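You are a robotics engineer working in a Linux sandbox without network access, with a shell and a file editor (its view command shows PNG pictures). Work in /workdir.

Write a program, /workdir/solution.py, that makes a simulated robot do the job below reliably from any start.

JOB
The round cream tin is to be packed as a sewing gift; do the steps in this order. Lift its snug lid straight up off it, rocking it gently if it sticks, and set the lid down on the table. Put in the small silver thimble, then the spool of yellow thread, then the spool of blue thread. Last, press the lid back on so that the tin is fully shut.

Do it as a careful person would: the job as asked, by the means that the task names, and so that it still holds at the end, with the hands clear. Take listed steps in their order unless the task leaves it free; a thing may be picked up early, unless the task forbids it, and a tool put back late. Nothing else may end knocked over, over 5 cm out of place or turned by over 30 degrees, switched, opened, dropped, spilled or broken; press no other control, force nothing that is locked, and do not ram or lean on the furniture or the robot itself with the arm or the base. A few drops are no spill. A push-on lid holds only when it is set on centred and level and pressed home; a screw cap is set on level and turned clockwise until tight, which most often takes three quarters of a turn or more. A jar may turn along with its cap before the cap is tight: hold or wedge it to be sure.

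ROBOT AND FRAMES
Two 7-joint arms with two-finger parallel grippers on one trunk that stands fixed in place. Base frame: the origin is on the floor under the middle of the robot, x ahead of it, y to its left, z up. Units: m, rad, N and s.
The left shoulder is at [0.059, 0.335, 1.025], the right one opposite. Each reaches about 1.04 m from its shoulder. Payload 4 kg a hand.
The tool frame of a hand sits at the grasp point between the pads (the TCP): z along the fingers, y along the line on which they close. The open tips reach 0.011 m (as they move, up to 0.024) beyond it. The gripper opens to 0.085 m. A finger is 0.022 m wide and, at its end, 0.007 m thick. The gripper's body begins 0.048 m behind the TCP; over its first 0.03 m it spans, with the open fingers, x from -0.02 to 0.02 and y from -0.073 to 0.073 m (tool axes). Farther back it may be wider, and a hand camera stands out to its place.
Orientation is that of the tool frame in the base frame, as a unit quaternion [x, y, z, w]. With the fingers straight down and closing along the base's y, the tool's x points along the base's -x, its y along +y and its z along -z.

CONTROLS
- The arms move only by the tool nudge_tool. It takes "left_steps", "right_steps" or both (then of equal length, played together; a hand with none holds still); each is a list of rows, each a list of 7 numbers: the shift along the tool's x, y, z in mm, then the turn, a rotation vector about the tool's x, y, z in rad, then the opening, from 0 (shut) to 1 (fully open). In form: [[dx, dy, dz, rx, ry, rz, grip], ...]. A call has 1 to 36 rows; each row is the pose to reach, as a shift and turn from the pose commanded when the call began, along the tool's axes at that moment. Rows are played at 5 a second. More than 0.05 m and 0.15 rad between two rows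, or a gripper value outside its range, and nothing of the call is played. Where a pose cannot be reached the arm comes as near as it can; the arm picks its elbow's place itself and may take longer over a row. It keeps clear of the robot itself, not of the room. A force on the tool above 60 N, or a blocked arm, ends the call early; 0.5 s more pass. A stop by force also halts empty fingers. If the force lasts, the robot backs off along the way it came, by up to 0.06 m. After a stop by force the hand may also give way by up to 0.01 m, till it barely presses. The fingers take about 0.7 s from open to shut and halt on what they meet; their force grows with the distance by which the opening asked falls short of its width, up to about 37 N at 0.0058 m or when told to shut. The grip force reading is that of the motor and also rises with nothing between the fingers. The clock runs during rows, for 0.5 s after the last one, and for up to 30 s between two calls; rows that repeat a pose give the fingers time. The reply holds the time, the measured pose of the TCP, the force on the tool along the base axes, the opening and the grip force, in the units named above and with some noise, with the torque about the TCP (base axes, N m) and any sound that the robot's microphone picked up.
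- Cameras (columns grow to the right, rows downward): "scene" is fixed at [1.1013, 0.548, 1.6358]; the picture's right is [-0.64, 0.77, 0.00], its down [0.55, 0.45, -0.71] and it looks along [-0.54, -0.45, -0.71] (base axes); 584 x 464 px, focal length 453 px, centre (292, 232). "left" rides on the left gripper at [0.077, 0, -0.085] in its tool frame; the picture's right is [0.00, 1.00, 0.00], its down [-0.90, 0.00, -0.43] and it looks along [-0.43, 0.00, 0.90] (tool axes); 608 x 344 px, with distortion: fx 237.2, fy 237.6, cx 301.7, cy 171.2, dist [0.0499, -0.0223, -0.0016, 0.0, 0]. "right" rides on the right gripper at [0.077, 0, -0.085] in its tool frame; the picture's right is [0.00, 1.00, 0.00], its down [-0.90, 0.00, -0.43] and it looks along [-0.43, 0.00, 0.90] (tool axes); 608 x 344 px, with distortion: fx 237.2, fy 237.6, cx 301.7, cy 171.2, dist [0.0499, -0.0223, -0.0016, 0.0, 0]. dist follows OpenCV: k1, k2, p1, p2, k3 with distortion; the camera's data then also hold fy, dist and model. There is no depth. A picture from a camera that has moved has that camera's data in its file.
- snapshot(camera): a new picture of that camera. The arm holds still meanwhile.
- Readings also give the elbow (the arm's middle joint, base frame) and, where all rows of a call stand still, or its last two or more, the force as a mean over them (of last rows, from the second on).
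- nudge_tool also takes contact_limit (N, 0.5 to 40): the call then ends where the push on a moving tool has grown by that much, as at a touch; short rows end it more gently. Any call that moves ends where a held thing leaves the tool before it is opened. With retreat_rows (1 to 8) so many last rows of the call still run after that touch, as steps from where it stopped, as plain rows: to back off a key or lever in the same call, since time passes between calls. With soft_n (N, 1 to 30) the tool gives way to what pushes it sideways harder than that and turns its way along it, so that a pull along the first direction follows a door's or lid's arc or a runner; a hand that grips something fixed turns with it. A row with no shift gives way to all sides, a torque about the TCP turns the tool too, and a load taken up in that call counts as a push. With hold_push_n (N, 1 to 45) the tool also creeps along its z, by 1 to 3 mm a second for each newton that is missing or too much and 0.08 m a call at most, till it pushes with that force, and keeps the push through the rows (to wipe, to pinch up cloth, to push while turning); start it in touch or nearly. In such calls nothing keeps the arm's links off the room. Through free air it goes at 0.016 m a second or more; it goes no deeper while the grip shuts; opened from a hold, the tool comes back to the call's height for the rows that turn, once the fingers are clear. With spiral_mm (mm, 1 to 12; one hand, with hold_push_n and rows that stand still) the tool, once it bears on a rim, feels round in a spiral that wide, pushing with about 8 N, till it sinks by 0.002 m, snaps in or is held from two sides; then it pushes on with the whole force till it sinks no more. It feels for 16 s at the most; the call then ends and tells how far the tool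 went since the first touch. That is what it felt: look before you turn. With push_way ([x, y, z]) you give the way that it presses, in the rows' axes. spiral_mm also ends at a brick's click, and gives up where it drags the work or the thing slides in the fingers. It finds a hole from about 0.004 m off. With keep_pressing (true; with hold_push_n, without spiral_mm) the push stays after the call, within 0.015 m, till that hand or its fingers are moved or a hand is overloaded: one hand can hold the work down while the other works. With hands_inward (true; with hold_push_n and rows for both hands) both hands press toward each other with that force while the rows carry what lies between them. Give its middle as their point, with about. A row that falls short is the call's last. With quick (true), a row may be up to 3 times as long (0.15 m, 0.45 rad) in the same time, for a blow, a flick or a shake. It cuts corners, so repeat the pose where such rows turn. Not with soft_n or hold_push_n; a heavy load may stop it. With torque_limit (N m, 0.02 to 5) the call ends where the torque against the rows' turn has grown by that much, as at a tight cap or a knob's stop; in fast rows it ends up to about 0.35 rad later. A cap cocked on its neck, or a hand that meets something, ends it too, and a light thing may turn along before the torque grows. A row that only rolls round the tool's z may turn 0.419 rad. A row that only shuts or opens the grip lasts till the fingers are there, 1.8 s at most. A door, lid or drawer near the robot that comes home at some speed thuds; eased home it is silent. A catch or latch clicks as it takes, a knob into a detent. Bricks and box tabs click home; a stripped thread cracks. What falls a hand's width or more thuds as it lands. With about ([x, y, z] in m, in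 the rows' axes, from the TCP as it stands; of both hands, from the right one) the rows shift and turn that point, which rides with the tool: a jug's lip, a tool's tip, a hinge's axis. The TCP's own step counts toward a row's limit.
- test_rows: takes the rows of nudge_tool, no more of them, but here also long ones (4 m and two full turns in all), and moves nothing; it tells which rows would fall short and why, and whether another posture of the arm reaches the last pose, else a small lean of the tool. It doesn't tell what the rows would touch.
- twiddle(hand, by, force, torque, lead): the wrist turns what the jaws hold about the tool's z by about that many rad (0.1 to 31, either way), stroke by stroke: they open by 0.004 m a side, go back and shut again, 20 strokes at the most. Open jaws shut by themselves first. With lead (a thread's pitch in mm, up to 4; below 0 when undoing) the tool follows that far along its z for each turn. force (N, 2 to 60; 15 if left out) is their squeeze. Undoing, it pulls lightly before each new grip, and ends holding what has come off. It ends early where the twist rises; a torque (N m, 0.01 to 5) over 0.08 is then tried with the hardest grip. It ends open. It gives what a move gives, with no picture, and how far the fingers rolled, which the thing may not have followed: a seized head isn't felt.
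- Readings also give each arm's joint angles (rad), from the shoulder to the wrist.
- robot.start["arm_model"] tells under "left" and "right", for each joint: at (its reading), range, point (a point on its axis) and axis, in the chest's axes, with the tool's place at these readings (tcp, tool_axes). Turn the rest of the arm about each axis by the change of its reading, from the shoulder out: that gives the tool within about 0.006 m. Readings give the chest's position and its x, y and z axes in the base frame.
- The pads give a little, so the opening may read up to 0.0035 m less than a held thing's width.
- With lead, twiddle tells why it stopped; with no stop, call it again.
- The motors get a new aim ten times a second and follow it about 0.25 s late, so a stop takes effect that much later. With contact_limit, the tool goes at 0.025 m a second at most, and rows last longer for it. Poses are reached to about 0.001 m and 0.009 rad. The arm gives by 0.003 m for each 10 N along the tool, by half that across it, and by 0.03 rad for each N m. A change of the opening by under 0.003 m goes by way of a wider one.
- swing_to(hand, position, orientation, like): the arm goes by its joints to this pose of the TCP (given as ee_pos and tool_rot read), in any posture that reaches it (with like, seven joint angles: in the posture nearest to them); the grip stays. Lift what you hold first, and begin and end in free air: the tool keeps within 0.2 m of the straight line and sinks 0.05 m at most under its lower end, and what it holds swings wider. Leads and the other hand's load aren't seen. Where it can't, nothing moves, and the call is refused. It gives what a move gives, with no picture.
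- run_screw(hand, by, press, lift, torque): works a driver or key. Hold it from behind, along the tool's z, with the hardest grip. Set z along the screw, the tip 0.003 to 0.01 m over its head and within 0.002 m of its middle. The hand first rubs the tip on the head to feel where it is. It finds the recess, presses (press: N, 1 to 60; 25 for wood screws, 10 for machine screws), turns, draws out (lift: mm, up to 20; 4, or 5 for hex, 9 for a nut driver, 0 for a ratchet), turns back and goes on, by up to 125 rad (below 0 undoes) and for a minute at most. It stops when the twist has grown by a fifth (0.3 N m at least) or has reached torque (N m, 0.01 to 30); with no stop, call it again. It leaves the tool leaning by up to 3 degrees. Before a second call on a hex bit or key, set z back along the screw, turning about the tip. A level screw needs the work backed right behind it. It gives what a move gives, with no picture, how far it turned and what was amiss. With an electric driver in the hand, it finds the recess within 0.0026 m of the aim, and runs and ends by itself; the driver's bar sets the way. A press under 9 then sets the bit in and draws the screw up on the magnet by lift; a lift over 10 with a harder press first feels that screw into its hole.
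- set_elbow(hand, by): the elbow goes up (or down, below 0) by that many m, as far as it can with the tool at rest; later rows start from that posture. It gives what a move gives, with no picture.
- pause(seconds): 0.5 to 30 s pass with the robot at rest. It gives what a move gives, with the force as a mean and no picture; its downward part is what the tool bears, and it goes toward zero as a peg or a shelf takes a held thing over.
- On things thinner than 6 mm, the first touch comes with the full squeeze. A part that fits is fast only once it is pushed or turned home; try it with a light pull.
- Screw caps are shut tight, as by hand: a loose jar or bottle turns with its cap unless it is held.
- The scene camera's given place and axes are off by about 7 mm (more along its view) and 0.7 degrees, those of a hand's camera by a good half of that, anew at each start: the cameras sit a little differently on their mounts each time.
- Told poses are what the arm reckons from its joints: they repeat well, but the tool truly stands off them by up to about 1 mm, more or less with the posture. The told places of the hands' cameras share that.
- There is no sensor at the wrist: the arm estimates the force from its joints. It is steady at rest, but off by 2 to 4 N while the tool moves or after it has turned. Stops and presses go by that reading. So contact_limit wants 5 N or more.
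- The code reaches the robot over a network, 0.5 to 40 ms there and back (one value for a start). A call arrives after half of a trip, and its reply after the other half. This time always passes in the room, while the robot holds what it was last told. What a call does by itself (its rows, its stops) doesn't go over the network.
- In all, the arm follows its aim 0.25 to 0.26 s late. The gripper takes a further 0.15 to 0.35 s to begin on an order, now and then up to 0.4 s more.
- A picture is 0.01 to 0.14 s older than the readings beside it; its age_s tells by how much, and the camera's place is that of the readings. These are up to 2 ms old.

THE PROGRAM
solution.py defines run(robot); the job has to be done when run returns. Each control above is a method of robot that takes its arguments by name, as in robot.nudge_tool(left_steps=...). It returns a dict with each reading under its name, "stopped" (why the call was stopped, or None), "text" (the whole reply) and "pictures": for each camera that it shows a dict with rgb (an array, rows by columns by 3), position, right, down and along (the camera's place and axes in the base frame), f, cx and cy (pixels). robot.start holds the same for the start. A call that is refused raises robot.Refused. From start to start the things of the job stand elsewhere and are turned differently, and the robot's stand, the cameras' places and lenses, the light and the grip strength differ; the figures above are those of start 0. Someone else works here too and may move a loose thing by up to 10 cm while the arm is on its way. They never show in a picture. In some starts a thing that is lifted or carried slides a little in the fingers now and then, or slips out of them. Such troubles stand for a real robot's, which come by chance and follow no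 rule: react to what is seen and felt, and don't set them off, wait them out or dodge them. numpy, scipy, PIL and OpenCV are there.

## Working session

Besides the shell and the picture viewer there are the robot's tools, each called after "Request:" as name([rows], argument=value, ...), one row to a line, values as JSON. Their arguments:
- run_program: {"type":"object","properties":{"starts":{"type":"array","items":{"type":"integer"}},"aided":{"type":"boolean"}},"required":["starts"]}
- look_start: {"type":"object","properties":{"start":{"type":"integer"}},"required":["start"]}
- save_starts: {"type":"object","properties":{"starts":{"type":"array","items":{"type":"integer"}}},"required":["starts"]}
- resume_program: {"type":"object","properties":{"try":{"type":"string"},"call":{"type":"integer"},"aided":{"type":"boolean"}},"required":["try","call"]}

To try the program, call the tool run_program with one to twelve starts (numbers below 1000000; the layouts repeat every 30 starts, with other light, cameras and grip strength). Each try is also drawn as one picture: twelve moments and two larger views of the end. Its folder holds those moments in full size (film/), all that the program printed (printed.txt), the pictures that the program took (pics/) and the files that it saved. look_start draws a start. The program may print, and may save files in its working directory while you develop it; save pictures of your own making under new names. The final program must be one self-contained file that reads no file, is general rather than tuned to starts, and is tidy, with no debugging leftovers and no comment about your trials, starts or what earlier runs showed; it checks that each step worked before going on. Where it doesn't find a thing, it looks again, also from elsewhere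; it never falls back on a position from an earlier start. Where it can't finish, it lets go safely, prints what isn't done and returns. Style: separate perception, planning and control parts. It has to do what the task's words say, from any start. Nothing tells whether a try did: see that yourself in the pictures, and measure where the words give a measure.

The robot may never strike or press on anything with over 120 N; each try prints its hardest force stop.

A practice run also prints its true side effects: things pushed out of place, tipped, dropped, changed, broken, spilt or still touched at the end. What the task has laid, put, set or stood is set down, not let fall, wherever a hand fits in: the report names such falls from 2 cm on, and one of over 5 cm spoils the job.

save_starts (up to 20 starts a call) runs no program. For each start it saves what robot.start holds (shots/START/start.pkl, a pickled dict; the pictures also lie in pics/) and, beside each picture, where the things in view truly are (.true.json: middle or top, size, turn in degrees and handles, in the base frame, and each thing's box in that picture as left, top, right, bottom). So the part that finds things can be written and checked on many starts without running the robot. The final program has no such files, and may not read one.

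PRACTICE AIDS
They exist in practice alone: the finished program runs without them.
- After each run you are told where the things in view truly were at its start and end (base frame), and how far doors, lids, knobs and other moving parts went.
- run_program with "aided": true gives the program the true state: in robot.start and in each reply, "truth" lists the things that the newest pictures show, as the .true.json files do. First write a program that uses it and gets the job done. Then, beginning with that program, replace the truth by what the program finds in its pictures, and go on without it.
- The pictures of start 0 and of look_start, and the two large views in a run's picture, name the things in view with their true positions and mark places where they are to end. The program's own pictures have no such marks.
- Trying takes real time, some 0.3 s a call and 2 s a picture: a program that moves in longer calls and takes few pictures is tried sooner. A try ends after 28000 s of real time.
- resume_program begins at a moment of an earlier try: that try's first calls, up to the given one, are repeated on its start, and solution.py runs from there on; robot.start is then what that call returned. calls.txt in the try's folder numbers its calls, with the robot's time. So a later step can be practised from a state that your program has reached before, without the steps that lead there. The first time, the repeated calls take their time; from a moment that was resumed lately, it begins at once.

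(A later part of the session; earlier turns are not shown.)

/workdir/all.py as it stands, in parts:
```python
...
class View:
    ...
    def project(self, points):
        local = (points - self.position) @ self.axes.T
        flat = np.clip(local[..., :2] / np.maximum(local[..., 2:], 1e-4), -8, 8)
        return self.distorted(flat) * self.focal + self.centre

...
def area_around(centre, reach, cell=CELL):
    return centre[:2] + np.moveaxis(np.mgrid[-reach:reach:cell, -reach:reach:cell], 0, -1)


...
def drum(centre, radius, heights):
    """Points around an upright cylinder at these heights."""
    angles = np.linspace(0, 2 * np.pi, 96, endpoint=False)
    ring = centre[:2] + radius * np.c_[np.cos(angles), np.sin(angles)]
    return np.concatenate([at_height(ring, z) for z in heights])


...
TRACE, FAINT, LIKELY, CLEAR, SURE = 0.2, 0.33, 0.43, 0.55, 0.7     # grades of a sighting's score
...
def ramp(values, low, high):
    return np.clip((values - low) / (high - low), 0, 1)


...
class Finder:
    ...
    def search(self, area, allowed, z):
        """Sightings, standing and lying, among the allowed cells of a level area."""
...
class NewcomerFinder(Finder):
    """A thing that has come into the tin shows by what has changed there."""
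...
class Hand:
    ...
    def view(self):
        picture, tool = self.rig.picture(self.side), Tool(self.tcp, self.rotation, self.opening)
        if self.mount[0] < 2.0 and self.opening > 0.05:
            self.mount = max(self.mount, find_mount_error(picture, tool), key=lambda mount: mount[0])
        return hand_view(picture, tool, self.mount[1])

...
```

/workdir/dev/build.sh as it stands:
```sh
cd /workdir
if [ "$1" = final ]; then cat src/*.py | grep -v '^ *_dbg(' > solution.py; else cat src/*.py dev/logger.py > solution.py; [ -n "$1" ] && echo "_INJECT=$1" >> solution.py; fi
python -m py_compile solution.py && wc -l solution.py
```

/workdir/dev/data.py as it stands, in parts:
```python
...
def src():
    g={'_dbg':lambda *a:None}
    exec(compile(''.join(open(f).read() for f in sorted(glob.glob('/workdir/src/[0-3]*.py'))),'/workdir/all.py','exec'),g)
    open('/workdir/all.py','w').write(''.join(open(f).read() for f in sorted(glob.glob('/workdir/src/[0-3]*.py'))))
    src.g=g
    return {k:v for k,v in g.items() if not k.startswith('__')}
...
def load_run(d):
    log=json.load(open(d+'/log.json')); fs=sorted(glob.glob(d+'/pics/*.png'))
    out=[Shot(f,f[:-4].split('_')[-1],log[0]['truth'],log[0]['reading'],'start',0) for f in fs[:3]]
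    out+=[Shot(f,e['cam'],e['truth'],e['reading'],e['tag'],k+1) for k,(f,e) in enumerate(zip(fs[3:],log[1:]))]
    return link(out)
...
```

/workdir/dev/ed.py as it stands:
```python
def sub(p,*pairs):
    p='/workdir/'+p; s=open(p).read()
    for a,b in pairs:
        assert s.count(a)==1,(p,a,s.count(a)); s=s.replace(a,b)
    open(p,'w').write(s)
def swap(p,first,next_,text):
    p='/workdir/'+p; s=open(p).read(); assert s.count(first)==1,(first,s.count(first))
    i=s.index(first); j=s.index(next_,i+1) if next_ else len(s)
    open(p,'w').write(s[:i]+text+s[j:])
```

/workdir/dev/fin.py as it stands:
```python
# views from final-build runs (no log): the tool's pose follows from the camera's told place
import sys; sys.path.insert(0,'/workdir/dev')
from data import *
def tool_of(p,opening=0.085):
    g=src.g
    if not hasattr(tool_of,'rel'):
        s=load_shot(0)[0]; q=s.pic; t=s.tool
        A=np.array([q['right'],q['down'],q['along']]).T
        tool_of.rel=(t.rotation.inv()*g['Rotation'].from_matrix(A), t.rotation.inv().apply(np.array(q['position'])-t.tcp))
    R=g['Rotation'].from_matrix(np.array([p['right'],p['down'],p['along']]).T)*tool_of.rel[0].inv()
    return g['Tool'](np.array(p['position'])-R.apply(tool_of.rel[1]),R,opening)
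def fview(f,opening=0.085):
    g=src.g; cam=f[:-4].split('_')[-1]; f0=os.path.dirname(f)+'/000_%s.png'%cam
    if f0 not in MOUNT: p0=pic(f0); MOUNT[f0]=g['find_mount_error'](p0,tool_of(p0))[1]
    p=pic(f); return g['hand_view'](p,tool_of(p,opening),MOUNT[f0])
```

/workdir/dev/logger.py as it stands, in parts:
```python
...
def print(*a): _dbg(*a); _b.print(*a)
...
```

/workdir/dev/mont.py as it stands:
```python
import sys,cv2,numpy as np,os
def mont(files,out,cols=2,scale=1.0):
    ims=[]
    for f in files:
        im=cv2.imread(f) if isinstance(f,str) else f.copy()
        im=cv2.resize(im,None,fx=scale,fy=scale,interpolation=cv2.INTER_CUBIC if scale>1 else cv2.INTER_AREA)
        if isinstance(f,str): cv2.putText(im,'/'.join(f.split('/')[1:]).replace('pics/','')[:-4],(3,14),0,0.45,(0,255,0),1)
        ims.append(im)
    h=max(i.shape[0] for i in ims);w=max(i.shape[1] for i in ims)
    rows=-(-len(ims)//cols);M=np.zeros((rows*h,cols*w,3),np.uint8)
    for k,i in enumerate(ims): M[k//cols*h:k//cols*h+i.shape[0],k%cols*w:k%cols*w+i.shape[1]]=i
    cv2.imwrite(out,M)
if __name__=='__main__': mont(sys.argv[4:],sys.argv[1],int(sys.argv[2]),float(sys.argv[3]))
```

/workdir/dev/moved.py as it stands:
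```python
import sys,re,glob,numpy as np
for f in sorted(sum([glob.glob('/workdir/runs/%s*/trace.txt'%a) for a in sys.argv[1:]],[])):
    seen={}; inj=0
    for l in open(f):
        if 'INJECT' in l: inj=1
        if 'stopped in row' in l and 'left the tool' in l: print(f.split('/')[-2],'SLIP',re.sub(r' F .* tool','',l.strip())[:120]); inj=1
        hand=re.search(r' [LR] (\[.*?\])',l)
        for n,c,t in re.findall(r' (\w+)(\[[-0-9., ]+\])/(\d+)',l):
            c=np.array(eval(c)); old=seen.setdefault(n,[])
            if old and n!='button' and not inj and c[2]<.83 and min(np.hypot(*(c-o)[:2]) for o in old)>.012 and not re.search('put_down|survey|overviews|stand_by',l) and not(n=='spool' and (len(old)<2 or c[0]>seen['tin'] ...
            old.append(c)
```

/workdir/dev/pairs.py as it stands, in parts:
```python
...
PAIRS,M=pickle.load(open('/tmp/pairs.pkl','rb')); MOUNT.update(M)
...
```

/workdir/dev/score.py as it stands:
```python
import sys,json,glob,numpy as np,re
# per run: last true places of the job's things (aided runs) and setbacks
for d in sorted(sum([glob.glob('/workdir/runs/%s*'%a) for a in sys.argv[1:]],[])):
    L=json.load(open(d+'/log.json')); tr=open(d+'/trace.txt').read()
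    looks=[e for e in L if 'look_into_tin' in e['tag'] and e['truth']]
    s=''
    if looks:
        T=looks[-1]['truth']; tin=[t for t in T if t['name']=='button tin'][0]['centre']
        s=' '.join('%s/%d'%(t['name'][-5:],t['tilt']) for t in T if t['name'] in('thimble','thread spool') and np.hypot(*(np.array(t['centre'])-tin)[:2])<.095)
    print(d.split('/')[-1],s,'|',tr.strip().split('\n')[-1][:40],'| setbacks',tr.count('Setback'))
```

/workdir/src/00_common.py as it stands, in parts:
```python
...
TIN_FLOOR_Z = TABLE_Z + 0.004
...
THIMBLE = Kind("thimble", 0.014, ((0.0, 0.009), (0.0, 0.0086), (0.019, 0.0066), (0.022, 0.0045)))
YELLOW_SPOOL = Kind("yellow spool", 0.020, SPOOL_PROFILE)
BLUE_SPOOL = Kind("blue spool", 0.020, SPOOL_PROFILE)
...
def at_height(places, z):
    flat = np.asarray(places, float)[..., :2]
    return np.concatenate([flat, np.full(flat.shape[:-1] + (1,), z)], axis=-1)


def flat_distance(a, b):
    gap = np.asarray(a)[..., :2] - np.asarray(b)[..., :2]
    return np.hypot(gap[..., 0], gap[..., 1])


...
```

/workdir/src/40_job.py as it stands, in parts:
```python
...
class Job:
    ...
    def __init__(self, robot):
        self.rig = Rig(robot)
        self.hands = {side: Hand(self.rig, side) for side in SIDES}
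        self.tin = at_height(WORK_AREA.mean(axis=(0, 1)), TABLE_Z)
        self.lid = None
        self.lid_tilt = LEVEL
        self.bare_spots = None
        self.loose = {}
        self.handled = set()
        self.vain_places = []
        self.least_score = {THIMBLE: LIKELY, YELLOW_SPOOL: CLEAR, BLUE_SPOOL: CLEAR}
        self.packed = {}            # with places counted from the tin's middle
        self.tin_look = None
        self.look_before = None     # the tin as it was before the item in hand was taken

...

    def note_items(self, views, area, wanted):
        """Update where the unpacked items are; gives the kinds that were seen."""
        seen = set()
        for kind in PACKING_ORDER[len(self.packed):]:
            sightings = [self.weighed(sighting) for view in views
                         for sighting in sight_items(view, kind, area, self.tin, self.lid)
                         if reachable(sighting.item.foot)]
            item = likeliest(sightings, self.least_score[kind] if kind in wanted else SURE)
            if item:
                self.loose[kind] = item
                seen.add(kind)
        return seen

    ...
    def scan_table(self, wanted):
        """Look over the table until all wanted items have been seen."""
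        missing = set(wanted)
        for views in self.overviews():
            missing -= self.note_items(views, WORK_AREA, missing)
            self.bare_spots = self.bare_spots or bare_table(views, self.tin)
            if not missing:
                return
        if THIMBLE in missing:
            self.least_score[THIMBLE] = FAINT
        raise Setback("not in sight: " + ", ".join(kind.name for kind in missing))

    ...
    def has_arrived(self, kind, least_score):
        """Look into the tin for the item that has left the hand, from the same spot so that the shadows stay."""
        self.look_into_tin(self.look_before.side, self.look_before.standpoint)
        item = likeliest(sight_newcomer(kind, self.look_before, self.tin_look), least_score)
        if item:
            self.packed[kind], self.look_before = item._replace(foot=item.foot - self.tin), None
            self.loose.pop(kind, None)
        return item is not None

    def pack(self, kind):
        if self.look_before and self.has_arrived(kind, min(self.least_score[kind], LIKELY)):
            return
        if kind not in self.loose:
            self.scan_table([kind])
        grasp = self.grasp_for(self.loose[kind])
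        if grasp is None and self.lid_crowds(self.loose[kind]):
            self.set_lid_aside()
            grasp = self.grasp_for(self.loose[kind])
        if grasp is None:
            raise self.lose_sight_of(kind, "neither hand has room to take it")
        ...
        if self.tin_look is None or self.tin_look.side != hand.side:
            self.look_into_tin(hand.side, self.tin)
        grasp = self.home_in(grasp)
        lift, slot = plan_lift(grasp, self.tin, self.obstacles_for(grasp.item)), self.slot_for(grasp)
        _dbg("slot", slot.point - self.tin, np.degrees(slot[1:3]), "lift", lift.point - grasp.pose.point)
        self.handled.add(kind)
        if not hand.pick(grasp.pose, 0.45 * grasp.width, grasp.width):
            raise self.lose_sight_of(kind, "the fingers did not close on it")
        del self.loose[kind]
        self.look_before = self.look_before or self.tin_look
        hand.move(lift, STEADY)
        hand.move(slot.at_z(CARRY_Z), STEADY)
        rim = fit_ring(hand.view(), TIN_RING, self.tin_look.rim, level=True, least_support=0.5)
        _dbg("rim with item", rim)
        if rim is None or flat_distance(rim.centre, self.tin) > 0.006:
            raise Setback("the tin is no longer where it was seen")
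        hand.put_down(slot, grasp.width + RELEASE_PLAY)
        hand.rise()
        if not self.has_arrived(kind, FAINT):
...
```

```bash
cd /workdir; python dev/moved.py 027; python dev/score.py 027; for s in 230 234; do echo == $s; grep -E '^slot|move<pack|^newcomer|^close|rim with' runs/027_start$s/trace.txt | cut -c1-190; done
```

```text
027_start234 MOVED thimble [0.729 0.118 0.791] #28 49.3  feel<home_in<pack L [0.7094, 0.1723, 0.8361]
027_start230 imble/0 spool/0 spool/0 | The tin is packed and shut. | setbacks 0
027_start234 imble/0 spool/0 spool/0 | The tin is packed and shut. | setbacks 0
== 230
close thimble [0.547, 0.342]=0.99 [16.0581  0.    ] 0.018
slot [ 0.    -0.027  0.018] [121.8817   0.    ] lift [0.0937 0.     0.123 ]
  #32 54.0  move<pack L [0.641, 0.3408, 0.9304] F [-1.4, -1.3, -1.2] o 0.0168 q7 2.768    thimble[0.641, 0.341, 0.913]/1
  #33 58.2  move<pack L [0.6402, 0.0219, 0.9304] F [-2.2, 0.0, 1.1] o 0.0168 q7 0.588    thimble[0.641, 0.022, 0.912]/5
rim with item c[0.6396, 0.0493, 0.8643] s[0.003, -0.011] sup0.88
newcomer thimble [0.64, 0.023]=1.15
close yellow spool [0.515, -0.329]=1.03 [-29.3701   0.    ] 0.028
slot [0.    0.009 0.024] [-70.9969   0.    ] lift [0.1257 0.     0.117 ]
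  #51 93.4  move<pack R [0.6398, -0.3291, 0.93] F [0.9, 2.2, -1.0] o 0.0272 q7 2.396    spool[0.64, -0.329, 0.918]/0
  #52 97.2  move<pack R [0.64, 0.0582, 0.9305] F [1.7, 2.3, -0.5] o 0.0272 q7 1.26    spool[0.641, 0.058, 0.918]/2
rim with item c[0.6394, 0.0492, 0.8658] s[-0.004, -0.007] sup0.72
newcomer yellow spool [0.642, 0.059]=0.94 [0.65, 0.1]=0.16
close blue spool [0.74, -0.225]=1.23 [-5.9988  0.    ] 0.028
slot [-0.036 -0.009  0.024] [4.4539 0.    ] lift [0.    0.    0.117]
  #67 124.7  move<pack R [0.7383, -0.2253, 0.9301] F [0.8, 0.4, -1.7] o 0.0268 q7 2.805    spool[0.739, -0.225, 0.919]/0
  #68 127.9  move<pack R [0.6036, 0.0408, 0.9303] F [0.2, 0.5, -0.6] o 0.0268 q7 2.484    spool[0.604, 0.041, 0.919]/0
rim with item c[0.6406, 0.0492, 0.8653] s[-0.003, -0.007] sup0.88
newcomer blue spool [0.606, 0.041]=0.91 [0.574, 0.036]=0.12
== 234
close thimble [0.706, 0.173]=0.05 [76.0925  0.    ] 0.018
close thimble [0.731, 0.118]=0.94 [-2.7893  0.    ] 0.018
slot [-0.018  0.009  0.018] [116.3323   0.    ] lift [0.    0.    0.123]
  #40 72.6  move<pack L [0.7297, 0.119, 0.9309] F [0.1, 0.3, -1.5] o 0.0172 q7 2.861    thimble[0.73, 0.118, 0.914]/3
  #41 76.9  move<pack L [0.6223, -0.0416, 0.9304] F [1.2, -0.2, -3.4] o 0.0168 q7 0.578    thimble[0.621, -0.042, 0.912]/5
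rim with item c[0.6402, -0.049, 0.8662] s[0.002, -0.003] sup0.91
newcomer thimble [0.625, -0.043]=0.63 [0.643, 0.001]=0.06
close yellow spool [0.573, -0.365]=1.08 [-18.5895   0.    ] 0.028
slot [ 0.018 -0.009  0.024] [-20.4938   0.    ] lift [0.0674 0.     0.117 ]
  #59 111.7  move<pack R [0.6407, -0.3642, 0.9302] F [-0.6, -0.9, -1.3] o 0.0273 q7 2.386    spool[0.64, -0.364, 0.918]/1
  #60 115.0  move<pack R [0.6585, -0.0599, 0.9303] F [0.0, -2.5, -1.9] o 0.0273 q7 2.056    spool[0.658, -0.06, 0.918]/0
rim with item c[0.6406, -0.0517, 0.8659] s[-0.003, -0.011] sup0.93
newcomer yellow spool [0.658, -0.058]=0.92 [0.608, -0.006]=0.07
close blue spool [0.528, -0.459]=0.77 [-179.9678    0.    ] 0.028
slot [-0.018 -0.036  0.024] [-111.3711    0.    ] lift [0.112 0.    0.117]
  #75 144.9  move<pack R [0.6396, -0.4584, 0.9314] F [-2.9, -1.1, -0.6] o 0.0269 q7 0.08    spool[0.641, -0.458, 0.919]/0
  #76 148.6  move<pack R [0.6214, -0.0866, 0.9308] F [-0.4, -0.2, -2.5] o 0.0273 q7 0.506    spool[0.622, -0.085, 0.914]/0
rim with item c[0.6409, -0.0515, 0.8657] s[-0.001, -0.01] sup0.70
newcomer blue spool [0.623, -0.084]=1.00 [0.669, -0.099]=0.41
```

```bash
cd /workdir; sh dev/build.sh "{'move<pack':[2,6,10],'item':(190,400),'lid':(0,260),'seed':3}"
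```

```text
1722 solution.py
```

Request:
run_program(starts=[234,230,217,233,228], aided=true)

```text
start 234: the program ran to its end; ended at 266 s after 146 calls; force stops 0; side effects: none; picture: runs/028_start234/film.png
truly, at the start (base frame, m): button tin middle [0.64, -0.05, 0.822], turned -90.0 degrees; thimble middle [0.708, 0.172, 0.791], turned 40.0 degrees; thread spool middle [0.572, -0.365, 0.801], turned -125.0 degrees; thread spool middle [0.529, -0.458, 0.801], turned -100.0 degrees; lid middle [0.64, -0.05, 0.868], turned -90.0 degrees
truly, at the end (base frame, m): button tin middle [0.64, -0.051, 0.822], turned -90.0 degrees; lid middle [0.64, -0.051, 0.868], turned -88.0 degrees; white dish middle [0.84, 0.21, 0.79], turned -90.0 degrees
truly, parts that move: chain-nose pliers grip turns from 21 (shut) to 0 (open) degrees: 20.8 at the start, 20.8 to 20.8 on the way, 20.8 at the end; chain-nose pliers grip turns from 21 (shut) to 0 (open) degrees: 20.8 at the start, 20.8 to 20.8 on the way, 20.8 at the end; chain-nose pliers grip turns from 17 (shut) to 0 (open) degrees: 17 at the start, 17 to 17 on the way, 17 at the end
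Setback in 'put in the thimble': it slipped from the fingers.
Setback in 'put in the yellow spool': it slipped from the fingers.
Setback in 'put in the blue spool': it slipped from the fingers.
The tin is packed and shut.

start 230: the program ran to its end; ended at 251 s after 144 calls; force stops 0; side effects: none; picture: runs/028_start230/film.png
truly, at the start (base frame, m): button tin middle [0.64, 0.05, 0.822], turned -90.0 degrees; thimble middle [0.547, 0.342, 0.791], turned -133.0 degrees; thread spool middle [0.514, -0.328, 0.801], turned 110.0 degrees; thread spool middle [0.739, -0.225, 0.801], turned -32.0 degrees; lid middle [0.64, 0.05, 0.868], turned -90.0 degrees
truly, at the end (base frame, m): button tin middle [0.64, 0.05, 0.822], turned -90.0 degrees; lid middle [0.64, 0.05, 0.868], turned -90.0 degrees; white dish middle [0.84, 0.31, 0.79], turned -90.0 degrees
truly, parts that move: chain-nose pliers grip turns from 21 (shut) to 0 (open) degrees: 20.8 at the start, 20.8 to 20.8 on the way, 20.8 at the end; chain-nose pliers grip turns from 17 (shut) to 0 (open) degrees: 17 at the start, 17 to 17 on the way, 17 at the end; chain-nose pliers grip turns from 17 (shut) to 0 (open) degrees: 17 at the start, 17 to 17 on the way, 17 at the end; chain-nose pliers grip turns from 21 (shut) to 0 (open) degrees: 20.8 at the start, 20.8 to 20.8 on the way, 20.8 at the end
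Setback in 'put in the thimble': it slipped from the fingers.
Setback in 'put in the yellow spool': it slipped from the fingers.
Setback in 'put in the blue spool': it slipped from the fingers.
The tin is packed and shut.

start 217: the program ran to its end; ended at 273 s after 145 calls; force stops 0; side effects: none; picture: runs/028_start217/film.png
truly, at the start (base frame, m): button tin middle [0.64, 0.05, 0.822], turned -90.0 degrees; thimble middle [0.516, 0.407, 0.791], turned 3.0 degrees; thread spool middle [0.519, -0.088, 0.801], turned 92.0 degrees; thread spool middle [0.543, -0.282, 0.801], turned -121.0 degrees; lid middle [0.64, 0.05, 0.868], turned -90.0 degrees
truly, at the end (base frame, m): button tin middle [0.64, 0.05, 0.822], turned -90.0 degrees; lid middle [0.64, 0.05, 0.868], turned -90.0 degrees; white dish middle [0.84, 0.31, 0.79], turned -90.0 degrees
truly, parts that move: chain-nose pliers grip turns from 17 (shut) to 0 (open) degrees: 17 at the start, 17 to 17 on the way, 17 at the end; chain-nose pliers grip turns from 21 (shut) to 0 (open) degrees: 20.8 at the start, 20.8 to 20.8 on the way, 20.8 at the end; chain-nose pliers grip turns from 17 (shut) to 0 (open) degrees: 17 at the start, 17 to 17 on the way, 17 at the end
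Setback in 'put in the thimble': it slipped from the fingers.
Setback in 'put in the yellow spool': it slipped from the fingers.
Setback in 'put in the blue spool': it slipped from the fingers.
The tin is packed and shut.

start 233: the program ran to its end; ended at 240 s after 127 calls; force stops 0; side effects: thread spool was dropped, not set down; thread spool was let fall 12 cm into its place; picture: runs/028_start233/film.png
truly, at the start (base frame, m): button tin middle [0.44, 0.1, 0.822], turned -90.0 degrees; thimble middle [0.522, 0.243, 0.791], turned 28.0 degrees; thread spool middle [0.335, -0.081, 0.801], turned 10.0 degrees; thread spool middle [0.372, -0.286, 0.801], turned -55.0 degrees; lid middle [0.44, 0.1, 0.868], turned -90.0 degrees; spare crest button middle [0.615, 0.16, 0.785], turned 40.0 degrees; spare crest button middle [0.63, 0.2, 0.785], turned -70.0 degrees; white dish middle [0.64, 0.36, 0.79], turned -90.0 degrees; spare crest button middle [0.685, 0.21, 0.785], turned -150.0 degrees
truly, at the end (base frame, m): button tin middle [0.44, 0.1, 0.822], turned -90.0 degrees; thread spool middle [0.46, -0.296, 0.794], turned 40.0 degrees; lid middle [0.44, 0.1, 0.868], turned -91.0 degrees; white dish middle [0.64, 0.36, 0.79], turned -90.0 degrees
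Setback in 'put in the thimble': it slipped from the fingers.
Setback in 'put in the yellow spool': it slipped from the fingers.
Setback in 'put in the blue spool': it slipped from the fingers.
The tin is packed and shut.

start 228: the program ran to its end; ended at 262 s after 146 calls; force stops 0; side effects: none; picture: runs/028_start228/film.png
truly, at the start (base frame, m): button tin middle [0.64, 0.05, 0.822], turned -90.0 degrees; thimble middle [0.526, 0.183, 0.791], turned 29.0 degrees; thread spool middle [0.598, -0.089, 0.801], turned 121.0 degrees; thread spool middle [0.718, -0.257, 0.801], turned -107.0 degrees; lid middle [0.64, 0.05, 0.868], turned -90.0 degrees
truly, at the end (base frame, m): button tin middle [0.64, 0.05, 0.822], turned -90.0 degrees; lid middle [0.64, 0.05, 0.868], turned -90.0 degrees; white dish middle [0.84, 0.31, 0.79], turned -90.0 degrees
truly, parts that move: chain-nose pliers grip turns from 17 (shut) to 0 (open) degrees: 17 at the start, 17 to 17 on the way, 17 at the end; chain-nose pliers grip turns from 21 (shut) to 0 (open) degrees: 20.8 at the start, 20.8 to 20.8 on the way, 20.8 at the end; chain-nose pliers grip turns from 21 (shut) to 0 (open) degrees: 20.8 at the start, 20.8 to 20.8 on the way, 20.8 at the end; chain-nose pliers grip turns from 17 (shut) to 0 (open) degrees: 17 at the start, 17 to 17 on the way, 17 at the end
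Setback in 'put in the thimble': it slipped from the fingers.
Setback in 'put in the yellow spool': it slipped from the fingers.
Setback in 'put in the blue spool': it slipped from the fingers.
The tin is packed and shut.
```

```bash
cd /workdir; for s in 234 230 217 228; do echo == $s; grep -E '^newcomer' runs/028_start$s/trace.txt | cut -c10-70 | tr '\n' ';'; echo; done; echo == 233; grep -E 'INJECT|^slot|move<pack|^newcomer|^close|Setback|look_into_tin|put_down' runs/028_start233/trace.txt | sed -E 's/ F \[[^]]*\]//; s/q7 [-0-9.]+//' | cut -c1-210; python - <<'EOF'
import sys; sys.path.insert(0,'dev')
from data import *
src()
S=[s for s in load_run('runs/028_start233') if s.tag.startswith('look_down_on<look_into_tin') and s.cam=='right']
mont([s.f for s in S[:4]],'v/a.png',2)
EOF
```

```text
== 234
thimble [0.686, -0.021]=0.04;thimble [0.626, -0.044]=0.73;yellow spool [];yellow spool [0.611, -0.087]L0.9=0.57 [0.595, -0.107]=0.32;blue spool [];blue spool [0.586, -0.044]L6.0=0.71 [0.611, -0.057]=0.27;
== 230
thimble [0.587, 0.052]=0.04 [0.552, 0.046]=0.04;thimble [0.65, 0.051]L-0.1=1.05;yellow spool [0.616, 0.018]=0.07 [0.626, -0.021]=0.04;yellow spool [0.621, 0.016]L4.2=0.63 [0.639, -0.002]L2.3=0.33;blue spool [];blue spool [0.591, 0.051]L3.3=0.74 [0.556, 0.046]L0.2=0.34;
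== 217
thimble [0.598, 0.091]=0.07;thimble [0.622, 0.061]=0.66;yellow spool [0.542, 0.051]=0.06 [0.568, 0.051]L-0.1=-0.03;yellow spool [0.614, 0.014]L2.4=0.62 [0.592, -0.008]L0.7=0.38;blue spool [];blue spool [0.654, 0.054]L5.1=0.70;
== 228
thimble [0.62, 0.054]=0.07 [0.578, 0.091]=0.05;thimble [0.617, 0.008]L4.2=0.86 [0.597, 0.01]=0.09;yellow spool [0.55, 0.079]=0.02 [0.593, 0.009]=0.02;yellow spool [0.65, 0.052]L3.5=0.76 [0.653, 0.028]=0.33;blue spool [0.574, -0.017]L3.4=0.08 [0.687, 0.079]=0.06;blue spool [0.595, 0.05]=0.84 [0.603, 0.071]L4.5=0.28;
== 233
  #17 27.3  move<put_down<set_lid_aside L [0.4348, 0.3853, 0.8432] o 0.0213     lid[0.435, 0.385, 0.817]/0
  #18 29.7  feel<put_down<set_lid_aside L [0.4348, 0.3851, 0.8235] o 0.0213  stopped in row 9 (left hand): TOUCH   lid[0.436, 0.385, 0.797]/0
  #19 31.0  set_fingers<put_down<set_lid_aside L [0.4348, 0.3851, 0.8235] o 0.0447    
  #23 36.9  move<look_down_on<look_into_tin L [0.4399, 0.0998, 0.9541] o 0.0848     button[0.485, 0.13, 0.786]/0 button[0.495, 0.09, 0.786]/0
  #24  snap 8 left look_down_on<look_into_tin<pack
close thimble [0.521, 0.242]=0.82 [18.7736  0.    ] 0.018
slot [-0.018  0.     0.018] [117.1488   0.    ] lift [0.    0.    0.123]
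  #32 52.9  move<pack L [0.5209, 0.2426, 0.9312] o 0.0168     thimble[0.521, 0.242, 0.914]/1
INJECT drop at 257
  #34 55.8  move<pack L [0.5191, 0.2392, 0.9306] o 0.0  the held thing left the tool   thimble[0.535, 0.191, 0.791]/0
Setback in 'put in the thimble': it slipped from the fingers.
  #35 58.1  move<look_down_on<look_into_tin L [0.4401, 0.0997, 0.9534] o 0.0853    
  #36  snap 11 left look_down_on<look_into_tin<has_arrived
newcomer thimble [0.376, 0.103]=0.03
close thimble [0.537, 0.191]=0.37 [223.3382   0.    ] 0.018
slot [-0.018  0.     0.018] [117.1364   0.    ] lift [0.    0.    0.123]
  #47 88.2  move<pack L [0.5368, 0.191, 0.9309] o 0.0173     thimble[0.535, 0.19, 0.915]/0
  #48 92.4  move<pack L [0.4228, 0.0986, 0.9304] o 0.0173     thimble[0.422, 0.1, 0.914]/0
  #50 95.4  move<put_down<pack L [0.4228, 0.0993, 0.8314] o 0.0173     thimble[0.422, 0.101, 0.815]/0
  #51 97.9  feel<put_down<pack L [0.4232, 0.0991, 0.8115] o 0.0173  stopped in row 9 (left hand): TOUCH   thimble[0.422, 0.101, 0.795]/0
  #52 99.2  set_fingers<put_down<pack L [0.4232, 0.0992, 0.8115] o 0.0275    
  #54 107.1  move<look_down_on<look_into_tin L [0.4397, 0.0998, 0.9539] o 0.0853    
  #55  snap 17 left look_down_on<look_into_tin<has_arrived
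newcomer thimble [0.423, 0.1]=0.97 [0.356, 0.144]=0.12
  #58 120.1  move<look_down_on<look_into_tin R [0.4398, 0.0995, 0.9537] o 0.0853    
  #59  snap 18 right look_down_on<look_into_tin<pack
close yellow spool [0.335, -0.081]=1.06 [27.5114  0.    ] 0.028
slot [-0.018 -0.036  0.024] [-117.3583    0.    ] lift [0.1043 0.     0.117 ]
  #67 134.8  move<pack R [0.4388, -0.0809, 0.9304] o 0.0272     spool[0.439, -0.081, 0.918]/0
INJECT drop at 355
  #69 137.7  move<pack R [0.4387, -0.0777, 0.9302] o 0.0  the held thing left the tool   spool[0.451, -0.052, 0.794]/90
Setback in 'put in the yellow spool': it slipped from the fingers.
  #70 139.9  move<look_down_on<look_into_tin R [0.4397, 0.0983, 0.9536] o 0.0853    
  #71  snap 21 right look_down_on<look_into_tin<has_arrived
newcomer yellow spool [0.386, 0.052]L2.6=0.13 [0.389, 0.104]=0.11
close yellow spool [0.45, -0.052]L1.1=0.95 [-116.6253    0.    ] 0.028
slot [-0.018 -0.045  0.018] [-118.0137    0.    ] lift [0.    0.    0.123]
  #82 161.7  move<pack R [0.4501, -0.0529, 0.9313] o 0.0165     spool[0.451, -0.051, 0.917]/90
  #83 163.6  move<pack R [0.4214, 0.0547, 0.9309] o 0.0165     spool[0.422, 0.056, 0.917]/89
  #85 166.6  move<put_down<pack R [0.4206, 0.054, 0.8324] o 0.0165     spool[0.421, 0.056, 0.819]/89
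  #86 169.1  feel<put_down<pack R [0.4205, 0.0538, 0.8118] o 0.0165  stopped in row 10 (right hand): TOUCH   spool[0.421, 0.055, 0.798]/89
  #87 170.4  set_fingers<put_down<pack R [0.4205, 0.0538, 0.8118] o 0.0372     spool[0.42, 0.056, 0.798]/90
  #89 178.9  move<look_down_on<look_into_tin R [0.4409, 0.0992, 0.9538] o 0.0853    
  #90  snap 27 right look_down_on<look_into_tin<has_arrived
newcomer yellow spool [0.419, 0.055]L4.2=0.59 [0.401, 0.028]L2.7=0.42
close blue spool [0.372, -0.286]=1.18 [-6.3947  0.    ] 0.028
slot [0.018 0.    0.024] [17.4017  0.    ] lift [0.0674 0.     0.117 ]
  #98 194.6  move<pack R [0.4416, -0.2855, 0.9305] o 0.0272     spool[0.44, -0.285, 0.918]/0
INJECT drop at 388
  #100 197.7  move<pack R [0.442, -0.2767, 0.9306] o 0.0  the held thing left the tool   spool[0.46, -0.296, 0.794]/90
Setback in 'put in the blue spool': it slipped from the fingers.
  #101 200.6  move<look_down_on<look_into_tin R [0.4417, 0.0992, 0.9536] o 0.0848    
  #102  snap 30 right look_down_on<look_into_tin<has_arrived
newcomer blue spool [0.364, 0.066]L5.9=0.47 [0.396, 0.106]=0.07
  #105 212.9  move<look_down_on<look_into_tin L [0.4403, 0.099, 0.9537] o 0.0853    
  #106  snap 31 left look_down_on<look_into_tin<seat_lid
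```

View /workdir/v/a.png

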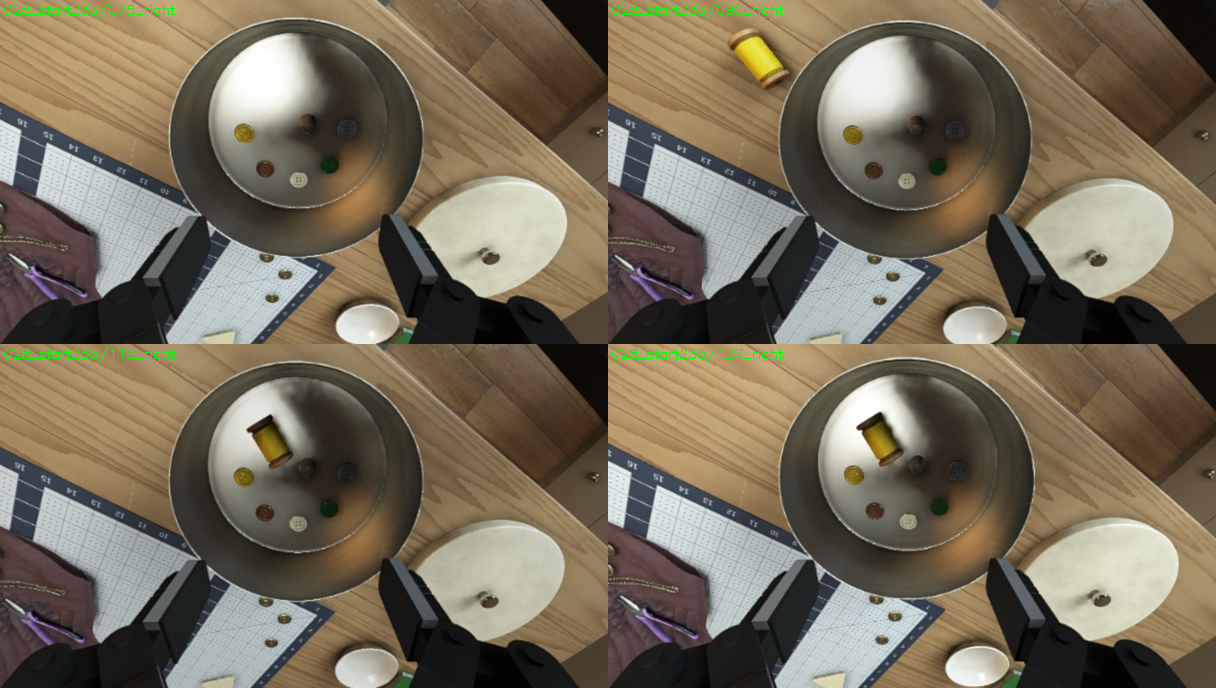

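```bash
cd /workdir; rm /tmp/pairs.pkl; python dev/pairs.py | cut -c1-330; cat > /tmp/v.py <<'EOF'
import sys; sys.path.insert(0,'dev')
import pairs
from pairs import *
from multiprocessing import Pool
cv2.setNumThreads(1)
def sn(kind,before,after):
    floor, shift = drum(after.rim.centre, 0.06, [TIN_FLOOR_Z]), at_height(after.rim.centre - before.rim.centre, 0)
    old_floor = floor - shift if np.linalg.norm(shift) > 0.003 else floor
    warp, _ = cv2.findHomography(before.view.project(old_floor), after.view.project(floor))
    old = cv2.warpPerspective(before.view.rgb, warp, after.view.clear.shape[::-1])
    old, new = (cv2.GaussianBlur(np.log(image + 20), (0, 0), 1.0) for image in (old, after.view.rgb))
    old += cv2.GaussianBlur(new - old, (0, 0), 20.0)
    leeway = np.ones((3, 3), np.uint8)
    difference = new - np.clip(new, cv2.erode(old, leeway), cv2.dilate(old, leeway))
    solid = cv2.morphologyEx(cv2.medianBlur(np.linalg.norm(difference, axis=2), 5), cv2.MORPH_OPEN, np.ones((7, 7)))
    finder = NewcomerFinder(after.view, kind, ramp(solid, 0.04, 0.2))
    st=lambda i:np.sqrt(np.square(np.gradient(i,axis=(0,1))).sum(axis=(0,3)))
    d=new-old if V['diff'] else new
    if V['mode']==1: crisp=ramp(st(d)/(st(cv2.GaussianBlur(d,(0,0),V['s']))+V['e']),V['lo'],V['hi'])
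    if V['mode']==2: crisp=ramp(st(d-cv2.GaussianBlur(d,(0,0),V['s'])),V['lo'],V['hi'])
    finder.edges*=cv2.dilate(crisp.astype(np.float32),leeway)[...,None]
    area = area_around(after.rim.centre, 0.14)
    return finder.search(area, flat_distance(area, after.rim.centre) < 0.09, TIN_FLOOR_Z)
pairs.sight_newcomer=sn
for V in eval(sys.argv[1]):
    with Pool() as p: rows=sum(p.map(one,PAIRS),[])
    print(V)
    for k in(True,False):
        R=[r for r in rows if r[0]==k]; T=[r for r in R if r[1] is not None]; N=[r for r in R if r[1] is None]
        print('  ','thimble' if k else 'spool  ','true',np.sort([r[1] for r in T])[:5].round(2),'false',np.sort([r[2] for r in T])[::-1][:3].round(2),'none',np.sort([r[2] for r in N])[::-1][:4].round(2))
EOF
time python /tmp/v.py "[dict(mode=1,diff=1,s=2.5,e=0.003,lo=1.1,hi=1.5),dict(mode=1,diff=0,s=2.5,e=0.003,lo=1.1,hi=1.5),dict(mode=2,diff=1,s=2.0,lo=0.008,hi=0.02),dict(mode=2,diff=0,s=2.0,lo=0.008,hi=0.02)]"
```

```text
thimble 51 90 [0.63 0.91 1.13]
 true 0.46:018_106/127_right(1mm lying) 0.48:018_106/123_left(2mm lying) 0.51:018_112/073_left(1mm lying) 0.60:018_100/070_left(2mm lying) 0.60:023_140/050_left(1mm) 0.63:027_234/060_left(1mm)
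 false 0.36:017_22/052_left(4mm) 0.34:018_106/127_right(1mm lying) 0.29:011_22/052_left(3mm) 0.27:023_134/050_left(2mm)
 none new 0.41:026_start234/069_right(5mm) 0.34:028_233/127_right(1mm) 0.27:018_111/145_left(3mm) 0.26:018_112/143_right(1mm) 0.22:028_233/090_right(2mm) 0.21:011_15/046_left(4mm) 0.19:023_135/116_right(0mm) 0.17:018_108/149_left(1mm)
spool 97 90 [0.6  0.83 0.97]
 true 0.47:023_138/076_right(1mm) 0.55:023_141/105_right(2mm) 0.55:011_23/106_right(1mm) 0.56:017_23/094_right(1mm) 0.56:023_142/100_right(1mm) 0.57:018_112/166_right(1mm lying)
 false 0.50:028_233/113_right(1mm lying) 0.41:027_234/105_right(1mm) 0.39:017_115/085_right(1mm) 0.37:017_114/096_right(0mm)
 none new 0.47:028_233/127_right(1mm) 0.35:026_start234/069_right(5mm) 0.21:018_111/145_left(3mm) 0.17:023_135/116_right(0mm) 0.15:018_112/143_right(1mm) 0.15:011_15/046_left(4mm) 0.13:028_233/090_right(2mm) 0.13:018_100/046_left(2mm)
{'mode': 1, 'diff': 1, 's': 2.5, 'e': 0.003, 'lo': 1.1, 'hi': 1.5}
   thimble true [0.46 0.47 0.5  0.59 0.6 ] false [0.35 0.34 0.28] none [0.4  0.33 0.28 0.26]
   spool   true [0.45 0.51 0.52 0.53 0.56] false [0.42 0.41 0.38] none [0.48 0.34 0.21 0.2 ]
{'mode': 1, 'diff': 0, 's': 2.5, 'e': 0.003, 'lo': 1.1, 'hi': 1.5}
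   thimble true [0.46 0.47 0.51 0.6  0.61] false [0.32 0.32 0.3 ] none [0.39 0.33 0.27 0.26]
   spool   true [0.47 0.5  0.53 0.53 0.56] false [0.42 0.41 0.37] none [0.29 0.28 0.18 0.17]
{'mode': 2, 'diff': 1, 's': 2.0, 'lo': 0.008, 'hi': 0.02}
   thimble true [0.46 0.48 0.5  0.6  0.6 ] false [0.35 0.34 0.29] none [0.41 0.33 0.28 0.26]
   spool   true [0.47 0.54 0.55 0.56 0.56] false [0.47 0.41 0.39] none [0.47 0.35 0.21 0.19]
{'mode': 2, 'diff': 0, 's': 2.0, 'lo': 0.008, 'hi': 0.02}
   thimble true [0.46 0.48 0.5  0.6  0.6 ] false [0.36 0.36 0.28] none [0.41 0.35 0.27 0.26]
   spool   true [0.47 0.55 0.55 0.56 0.56] false [0.45 0.41 0.4 ] none [0.43 0.34 0.2  0.17]
real	3m14.608s
user	5m41.521s
sys	0m13.829s
```

```bash
cd /workdir; cat > /tmp/e.py <<'EOF'
import sys; sys.path.insert(0,'dev')
from ed import *
sub('src/40_job.py',
 ('''        self.least_score = {THIMBLE: LIKELY, YELLOW_SPOOL: CLEAR, BLUE_SPOOL: CLEAR}
''','''        self.missed = set()         # what a search of the whole table has not shown
'''),
 ('''    def note_items(self, views, area, wanted):''','''    def least_score(self, kind):
        if kind == THIMBLE:
            return FAINT if kind in self.missed else LIKELY
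        return CLEAR

    def note_items(self, views, area, wanted):'''),
 ("self.least_score[kind] if kind in wanted","self.least_score(kind) if kind in wanted"),
 ('''        if THIMBLE in missing:
            self.least_score[THIMBLE] = FAINT
''','''        self.missed |= missing
'''),
 ("from the same spot so that the shadows stay.","from the same spot as before."),
 ('''        if self.look_before and self.has_arrived(kind, min(self.least_score[kind], LIKELY)):
''','''        # Shifting shadows can pass for a faint item, so one that got lost is sought on the table before that counts.
        if self.look_before and self.has_arrived(kind, FAINT if kind in self.missed else SURE):
'''),
 ('''        del self.loose[kind]
''','''        del self.loose[kind]
        self.missed.discard(kind)
'''))
EOF
python /tmp/e.py; sh dev/build.sh "{'move<pack':[2,4,6,8],'item':(0,50),'lid':(0,260),'seed':4}"
```

```text
1728 solution.py
```

Request:
run_program(starts=[233,234,236], aided=true)

```text
start 233: the program ran to its end; ended at 342 s after 154 calls; force stops 0; side effects: thimble was dropped, not set down; thimble was let fall 12 cm into its place; picture: runs/029_start233/film.png
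truly, at the start (base frame, m): button tin middle [0.44, 0.1, 0.822], turned -90.0 degrees; thimble middle [0.522, 0.243, 0.791], turned 28.0 degrees; thread spool middle [0.335, -0.081, 0.801], turned 10.0 degrees; thread spool middle [0.372, -0.286, 0.801], turned -55.0 degrees; lid middle [0.44, 0.1, 0.868], turned -90.0 degrees; spare crest button middle [0.615, 0.16, 0.785], turned 40.0 degrees; spare crest button middle [0.63, 0.2, 0.785], turned -70.0 degrees; white dish middle [0.64, 0.36, 0.79], turned -90.0 degrees; spare crest button middle [0.685, 0.21, 0.785], turned -150.0 degrees
truly, at the end (base frame, m): button tin middle [0.44, 0.1, 0.822], turned -90.0 degrees; thimble middle [0.421, 0.146, 0.792], turned 167.0 degrees; thread spool middle [0.335, -0.081, 0.801], turned 10.0 degrees; thread spool middle [0.372, -0.286, 0.801], turned -55.0 degrees; lid middle [0.435, 0.386, 0.797], turned -52.0 degrees; button middle [0.404, 0.14, 0.786], turned 42.0 degrees; button middle [0.451, 0.15, 0.786], turned -90.0 degrees; button middle [0.47, 0.05, 0.786], turned 9.0 degrees; button middle [0.485, 0.13, 0.786], turned -57.0 degrees; white dish middle [0.64, 0.36, 0.79], turned -90.0 degrees; button middle [0.495, 0.09, 0.786], turned -24.0 degrees
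truly, parts that move: chain-nose pliers grip turns from 17 (shut) to 0 (open) degrees: 17 at the start, 17 to 17 on the way, 17 at the end; chain-nose pliers grip turns from 17 (shut) to 0 (open) degrees: 17 at the start, 17 to 17 on the way, 17 at the end; chain-nose pliers grip turns from 21 (shut) to 0 (open) degrees: 20.8 at the start, 20.8 to 20.8 on the way, 20.8 at the end
Setback in 'put in the thimble': it slipped from the fingers.
Setback in 'put in the thimble': it is not where it was seen.
Setback in 'put in the thimble': it is not where it was seen.
Setback in 'put in the thimble': it is not where it was seen.
Setback in 'put in the thimble': it is not where it was seen.
Setback in 'put in the thimble': it is not where it was seen.
Setback in 'put in the thimble': it is not where it was seen.
Not done: put in the thimble, put in the yellow spool, put in the blue spool, press the lid on.

start 234: the program ran to its end; ended at 324 s after 170 calls; force stops 0; side effects: thimble was dropped, not set down; thread spool was dropped, not set down; thread spool was dropped, not set down; thimble was let fall 12 cm into its place; thread spool was let fall 11 cm into its place; thread spool was let fall 12 cm into its place; picture: runs/029_start234/film.png
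truly, at the start (base frame, m): button tin middle [0.64, -0.05, 0.822], turned -90.0 degrees; thimble middle [0.708, 0.172, 0.791], turned 40.0 degrees; thread spool middle [0.572, -0.365, 0.801], turned -125.0 degrees; thread spool middle [0.529, -0.458, 0.801], turned -100.0 degrees; lid middle [0.64, -0.05, 0.868], turned -90.0 degrees
truly, at the end (base frame, m): button tin middle [0.64, -0.05, 0.822], turned -90.0 degrees; lid middle [0.64, -0.05, 0.868], turned -90.0 degrees; white dish middle [0.84, 0.21, 0.79], turned -90.0 degrees
Setback in 'put in the thimble': it slipped from the fingers.
Setback in 'put in the thimble': it is not where it was seen.
Setback in 'put in the thimble': the fingers did not close on it.
Setback in 'put in the thimble': it is not where it was seen.
Setback in 'put in the thimble': it is not where it was seen.
Setback in 'put in the yellow spool': it slipped from the fingers.
Setback in 'put in the yellow spool': not in sight: yellow spool.
Setback in 'put in the blue spool': it slipped from the fingers.
The tin is packed and shut.

start 236: the program ran to its end; ended at 192 s after 106 calls; force stops 0; side effects: thimble was dropped, not set down; thread spool was dropped, not set down; thread spool was dropped, not set down; thimble was let fall 12 cm into its place; thread spool was let fall 12 cm into its place; thread spool was let fall 12 cm into its place; picture: runs/029_start236/film.png
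truly, at the start (base frame, m): button tin middle [0.64, 0.05, 0.822], turned -90.0 degrees; thimble middle [0.688, 0.495, 0.791], turned 17.0 degrees; thread spool middle [0.691, -0.154, 0.801], turned 39.0 degrees; thread spool middle [0.581, -0.29, 0.801], turned 133.0 degrees; lid middle [0.64, 0.05, 0.868], turned -90.0 degrees
truly, at the end (base frame, m): button tin middle [0.64, 0.05, 0.822], turned -90.0 degrees; lid middle [0.64, 0.05, 0.868], turned -90.0 degrees; white dish middle [0.84, 0.31, 0.79], turned -90.0 degrees
truly, parts that move: chain-nose pliers grip turns from 21 (shut) to 0 (open) degrees: 20.8 at the start, 20.8 to 20.8 on the way, 20.8 at the end
Setback in 'put in the thimble': it slipped from the fingers.
Setback in 'put in the yellow spool': it slipped from the fingers.
Setback in 'put in the yellow spool': it slipped from the fingers.
Setback in 'put in the blue spool': it slipped from the fingers.
The tin is packed and shut.
```

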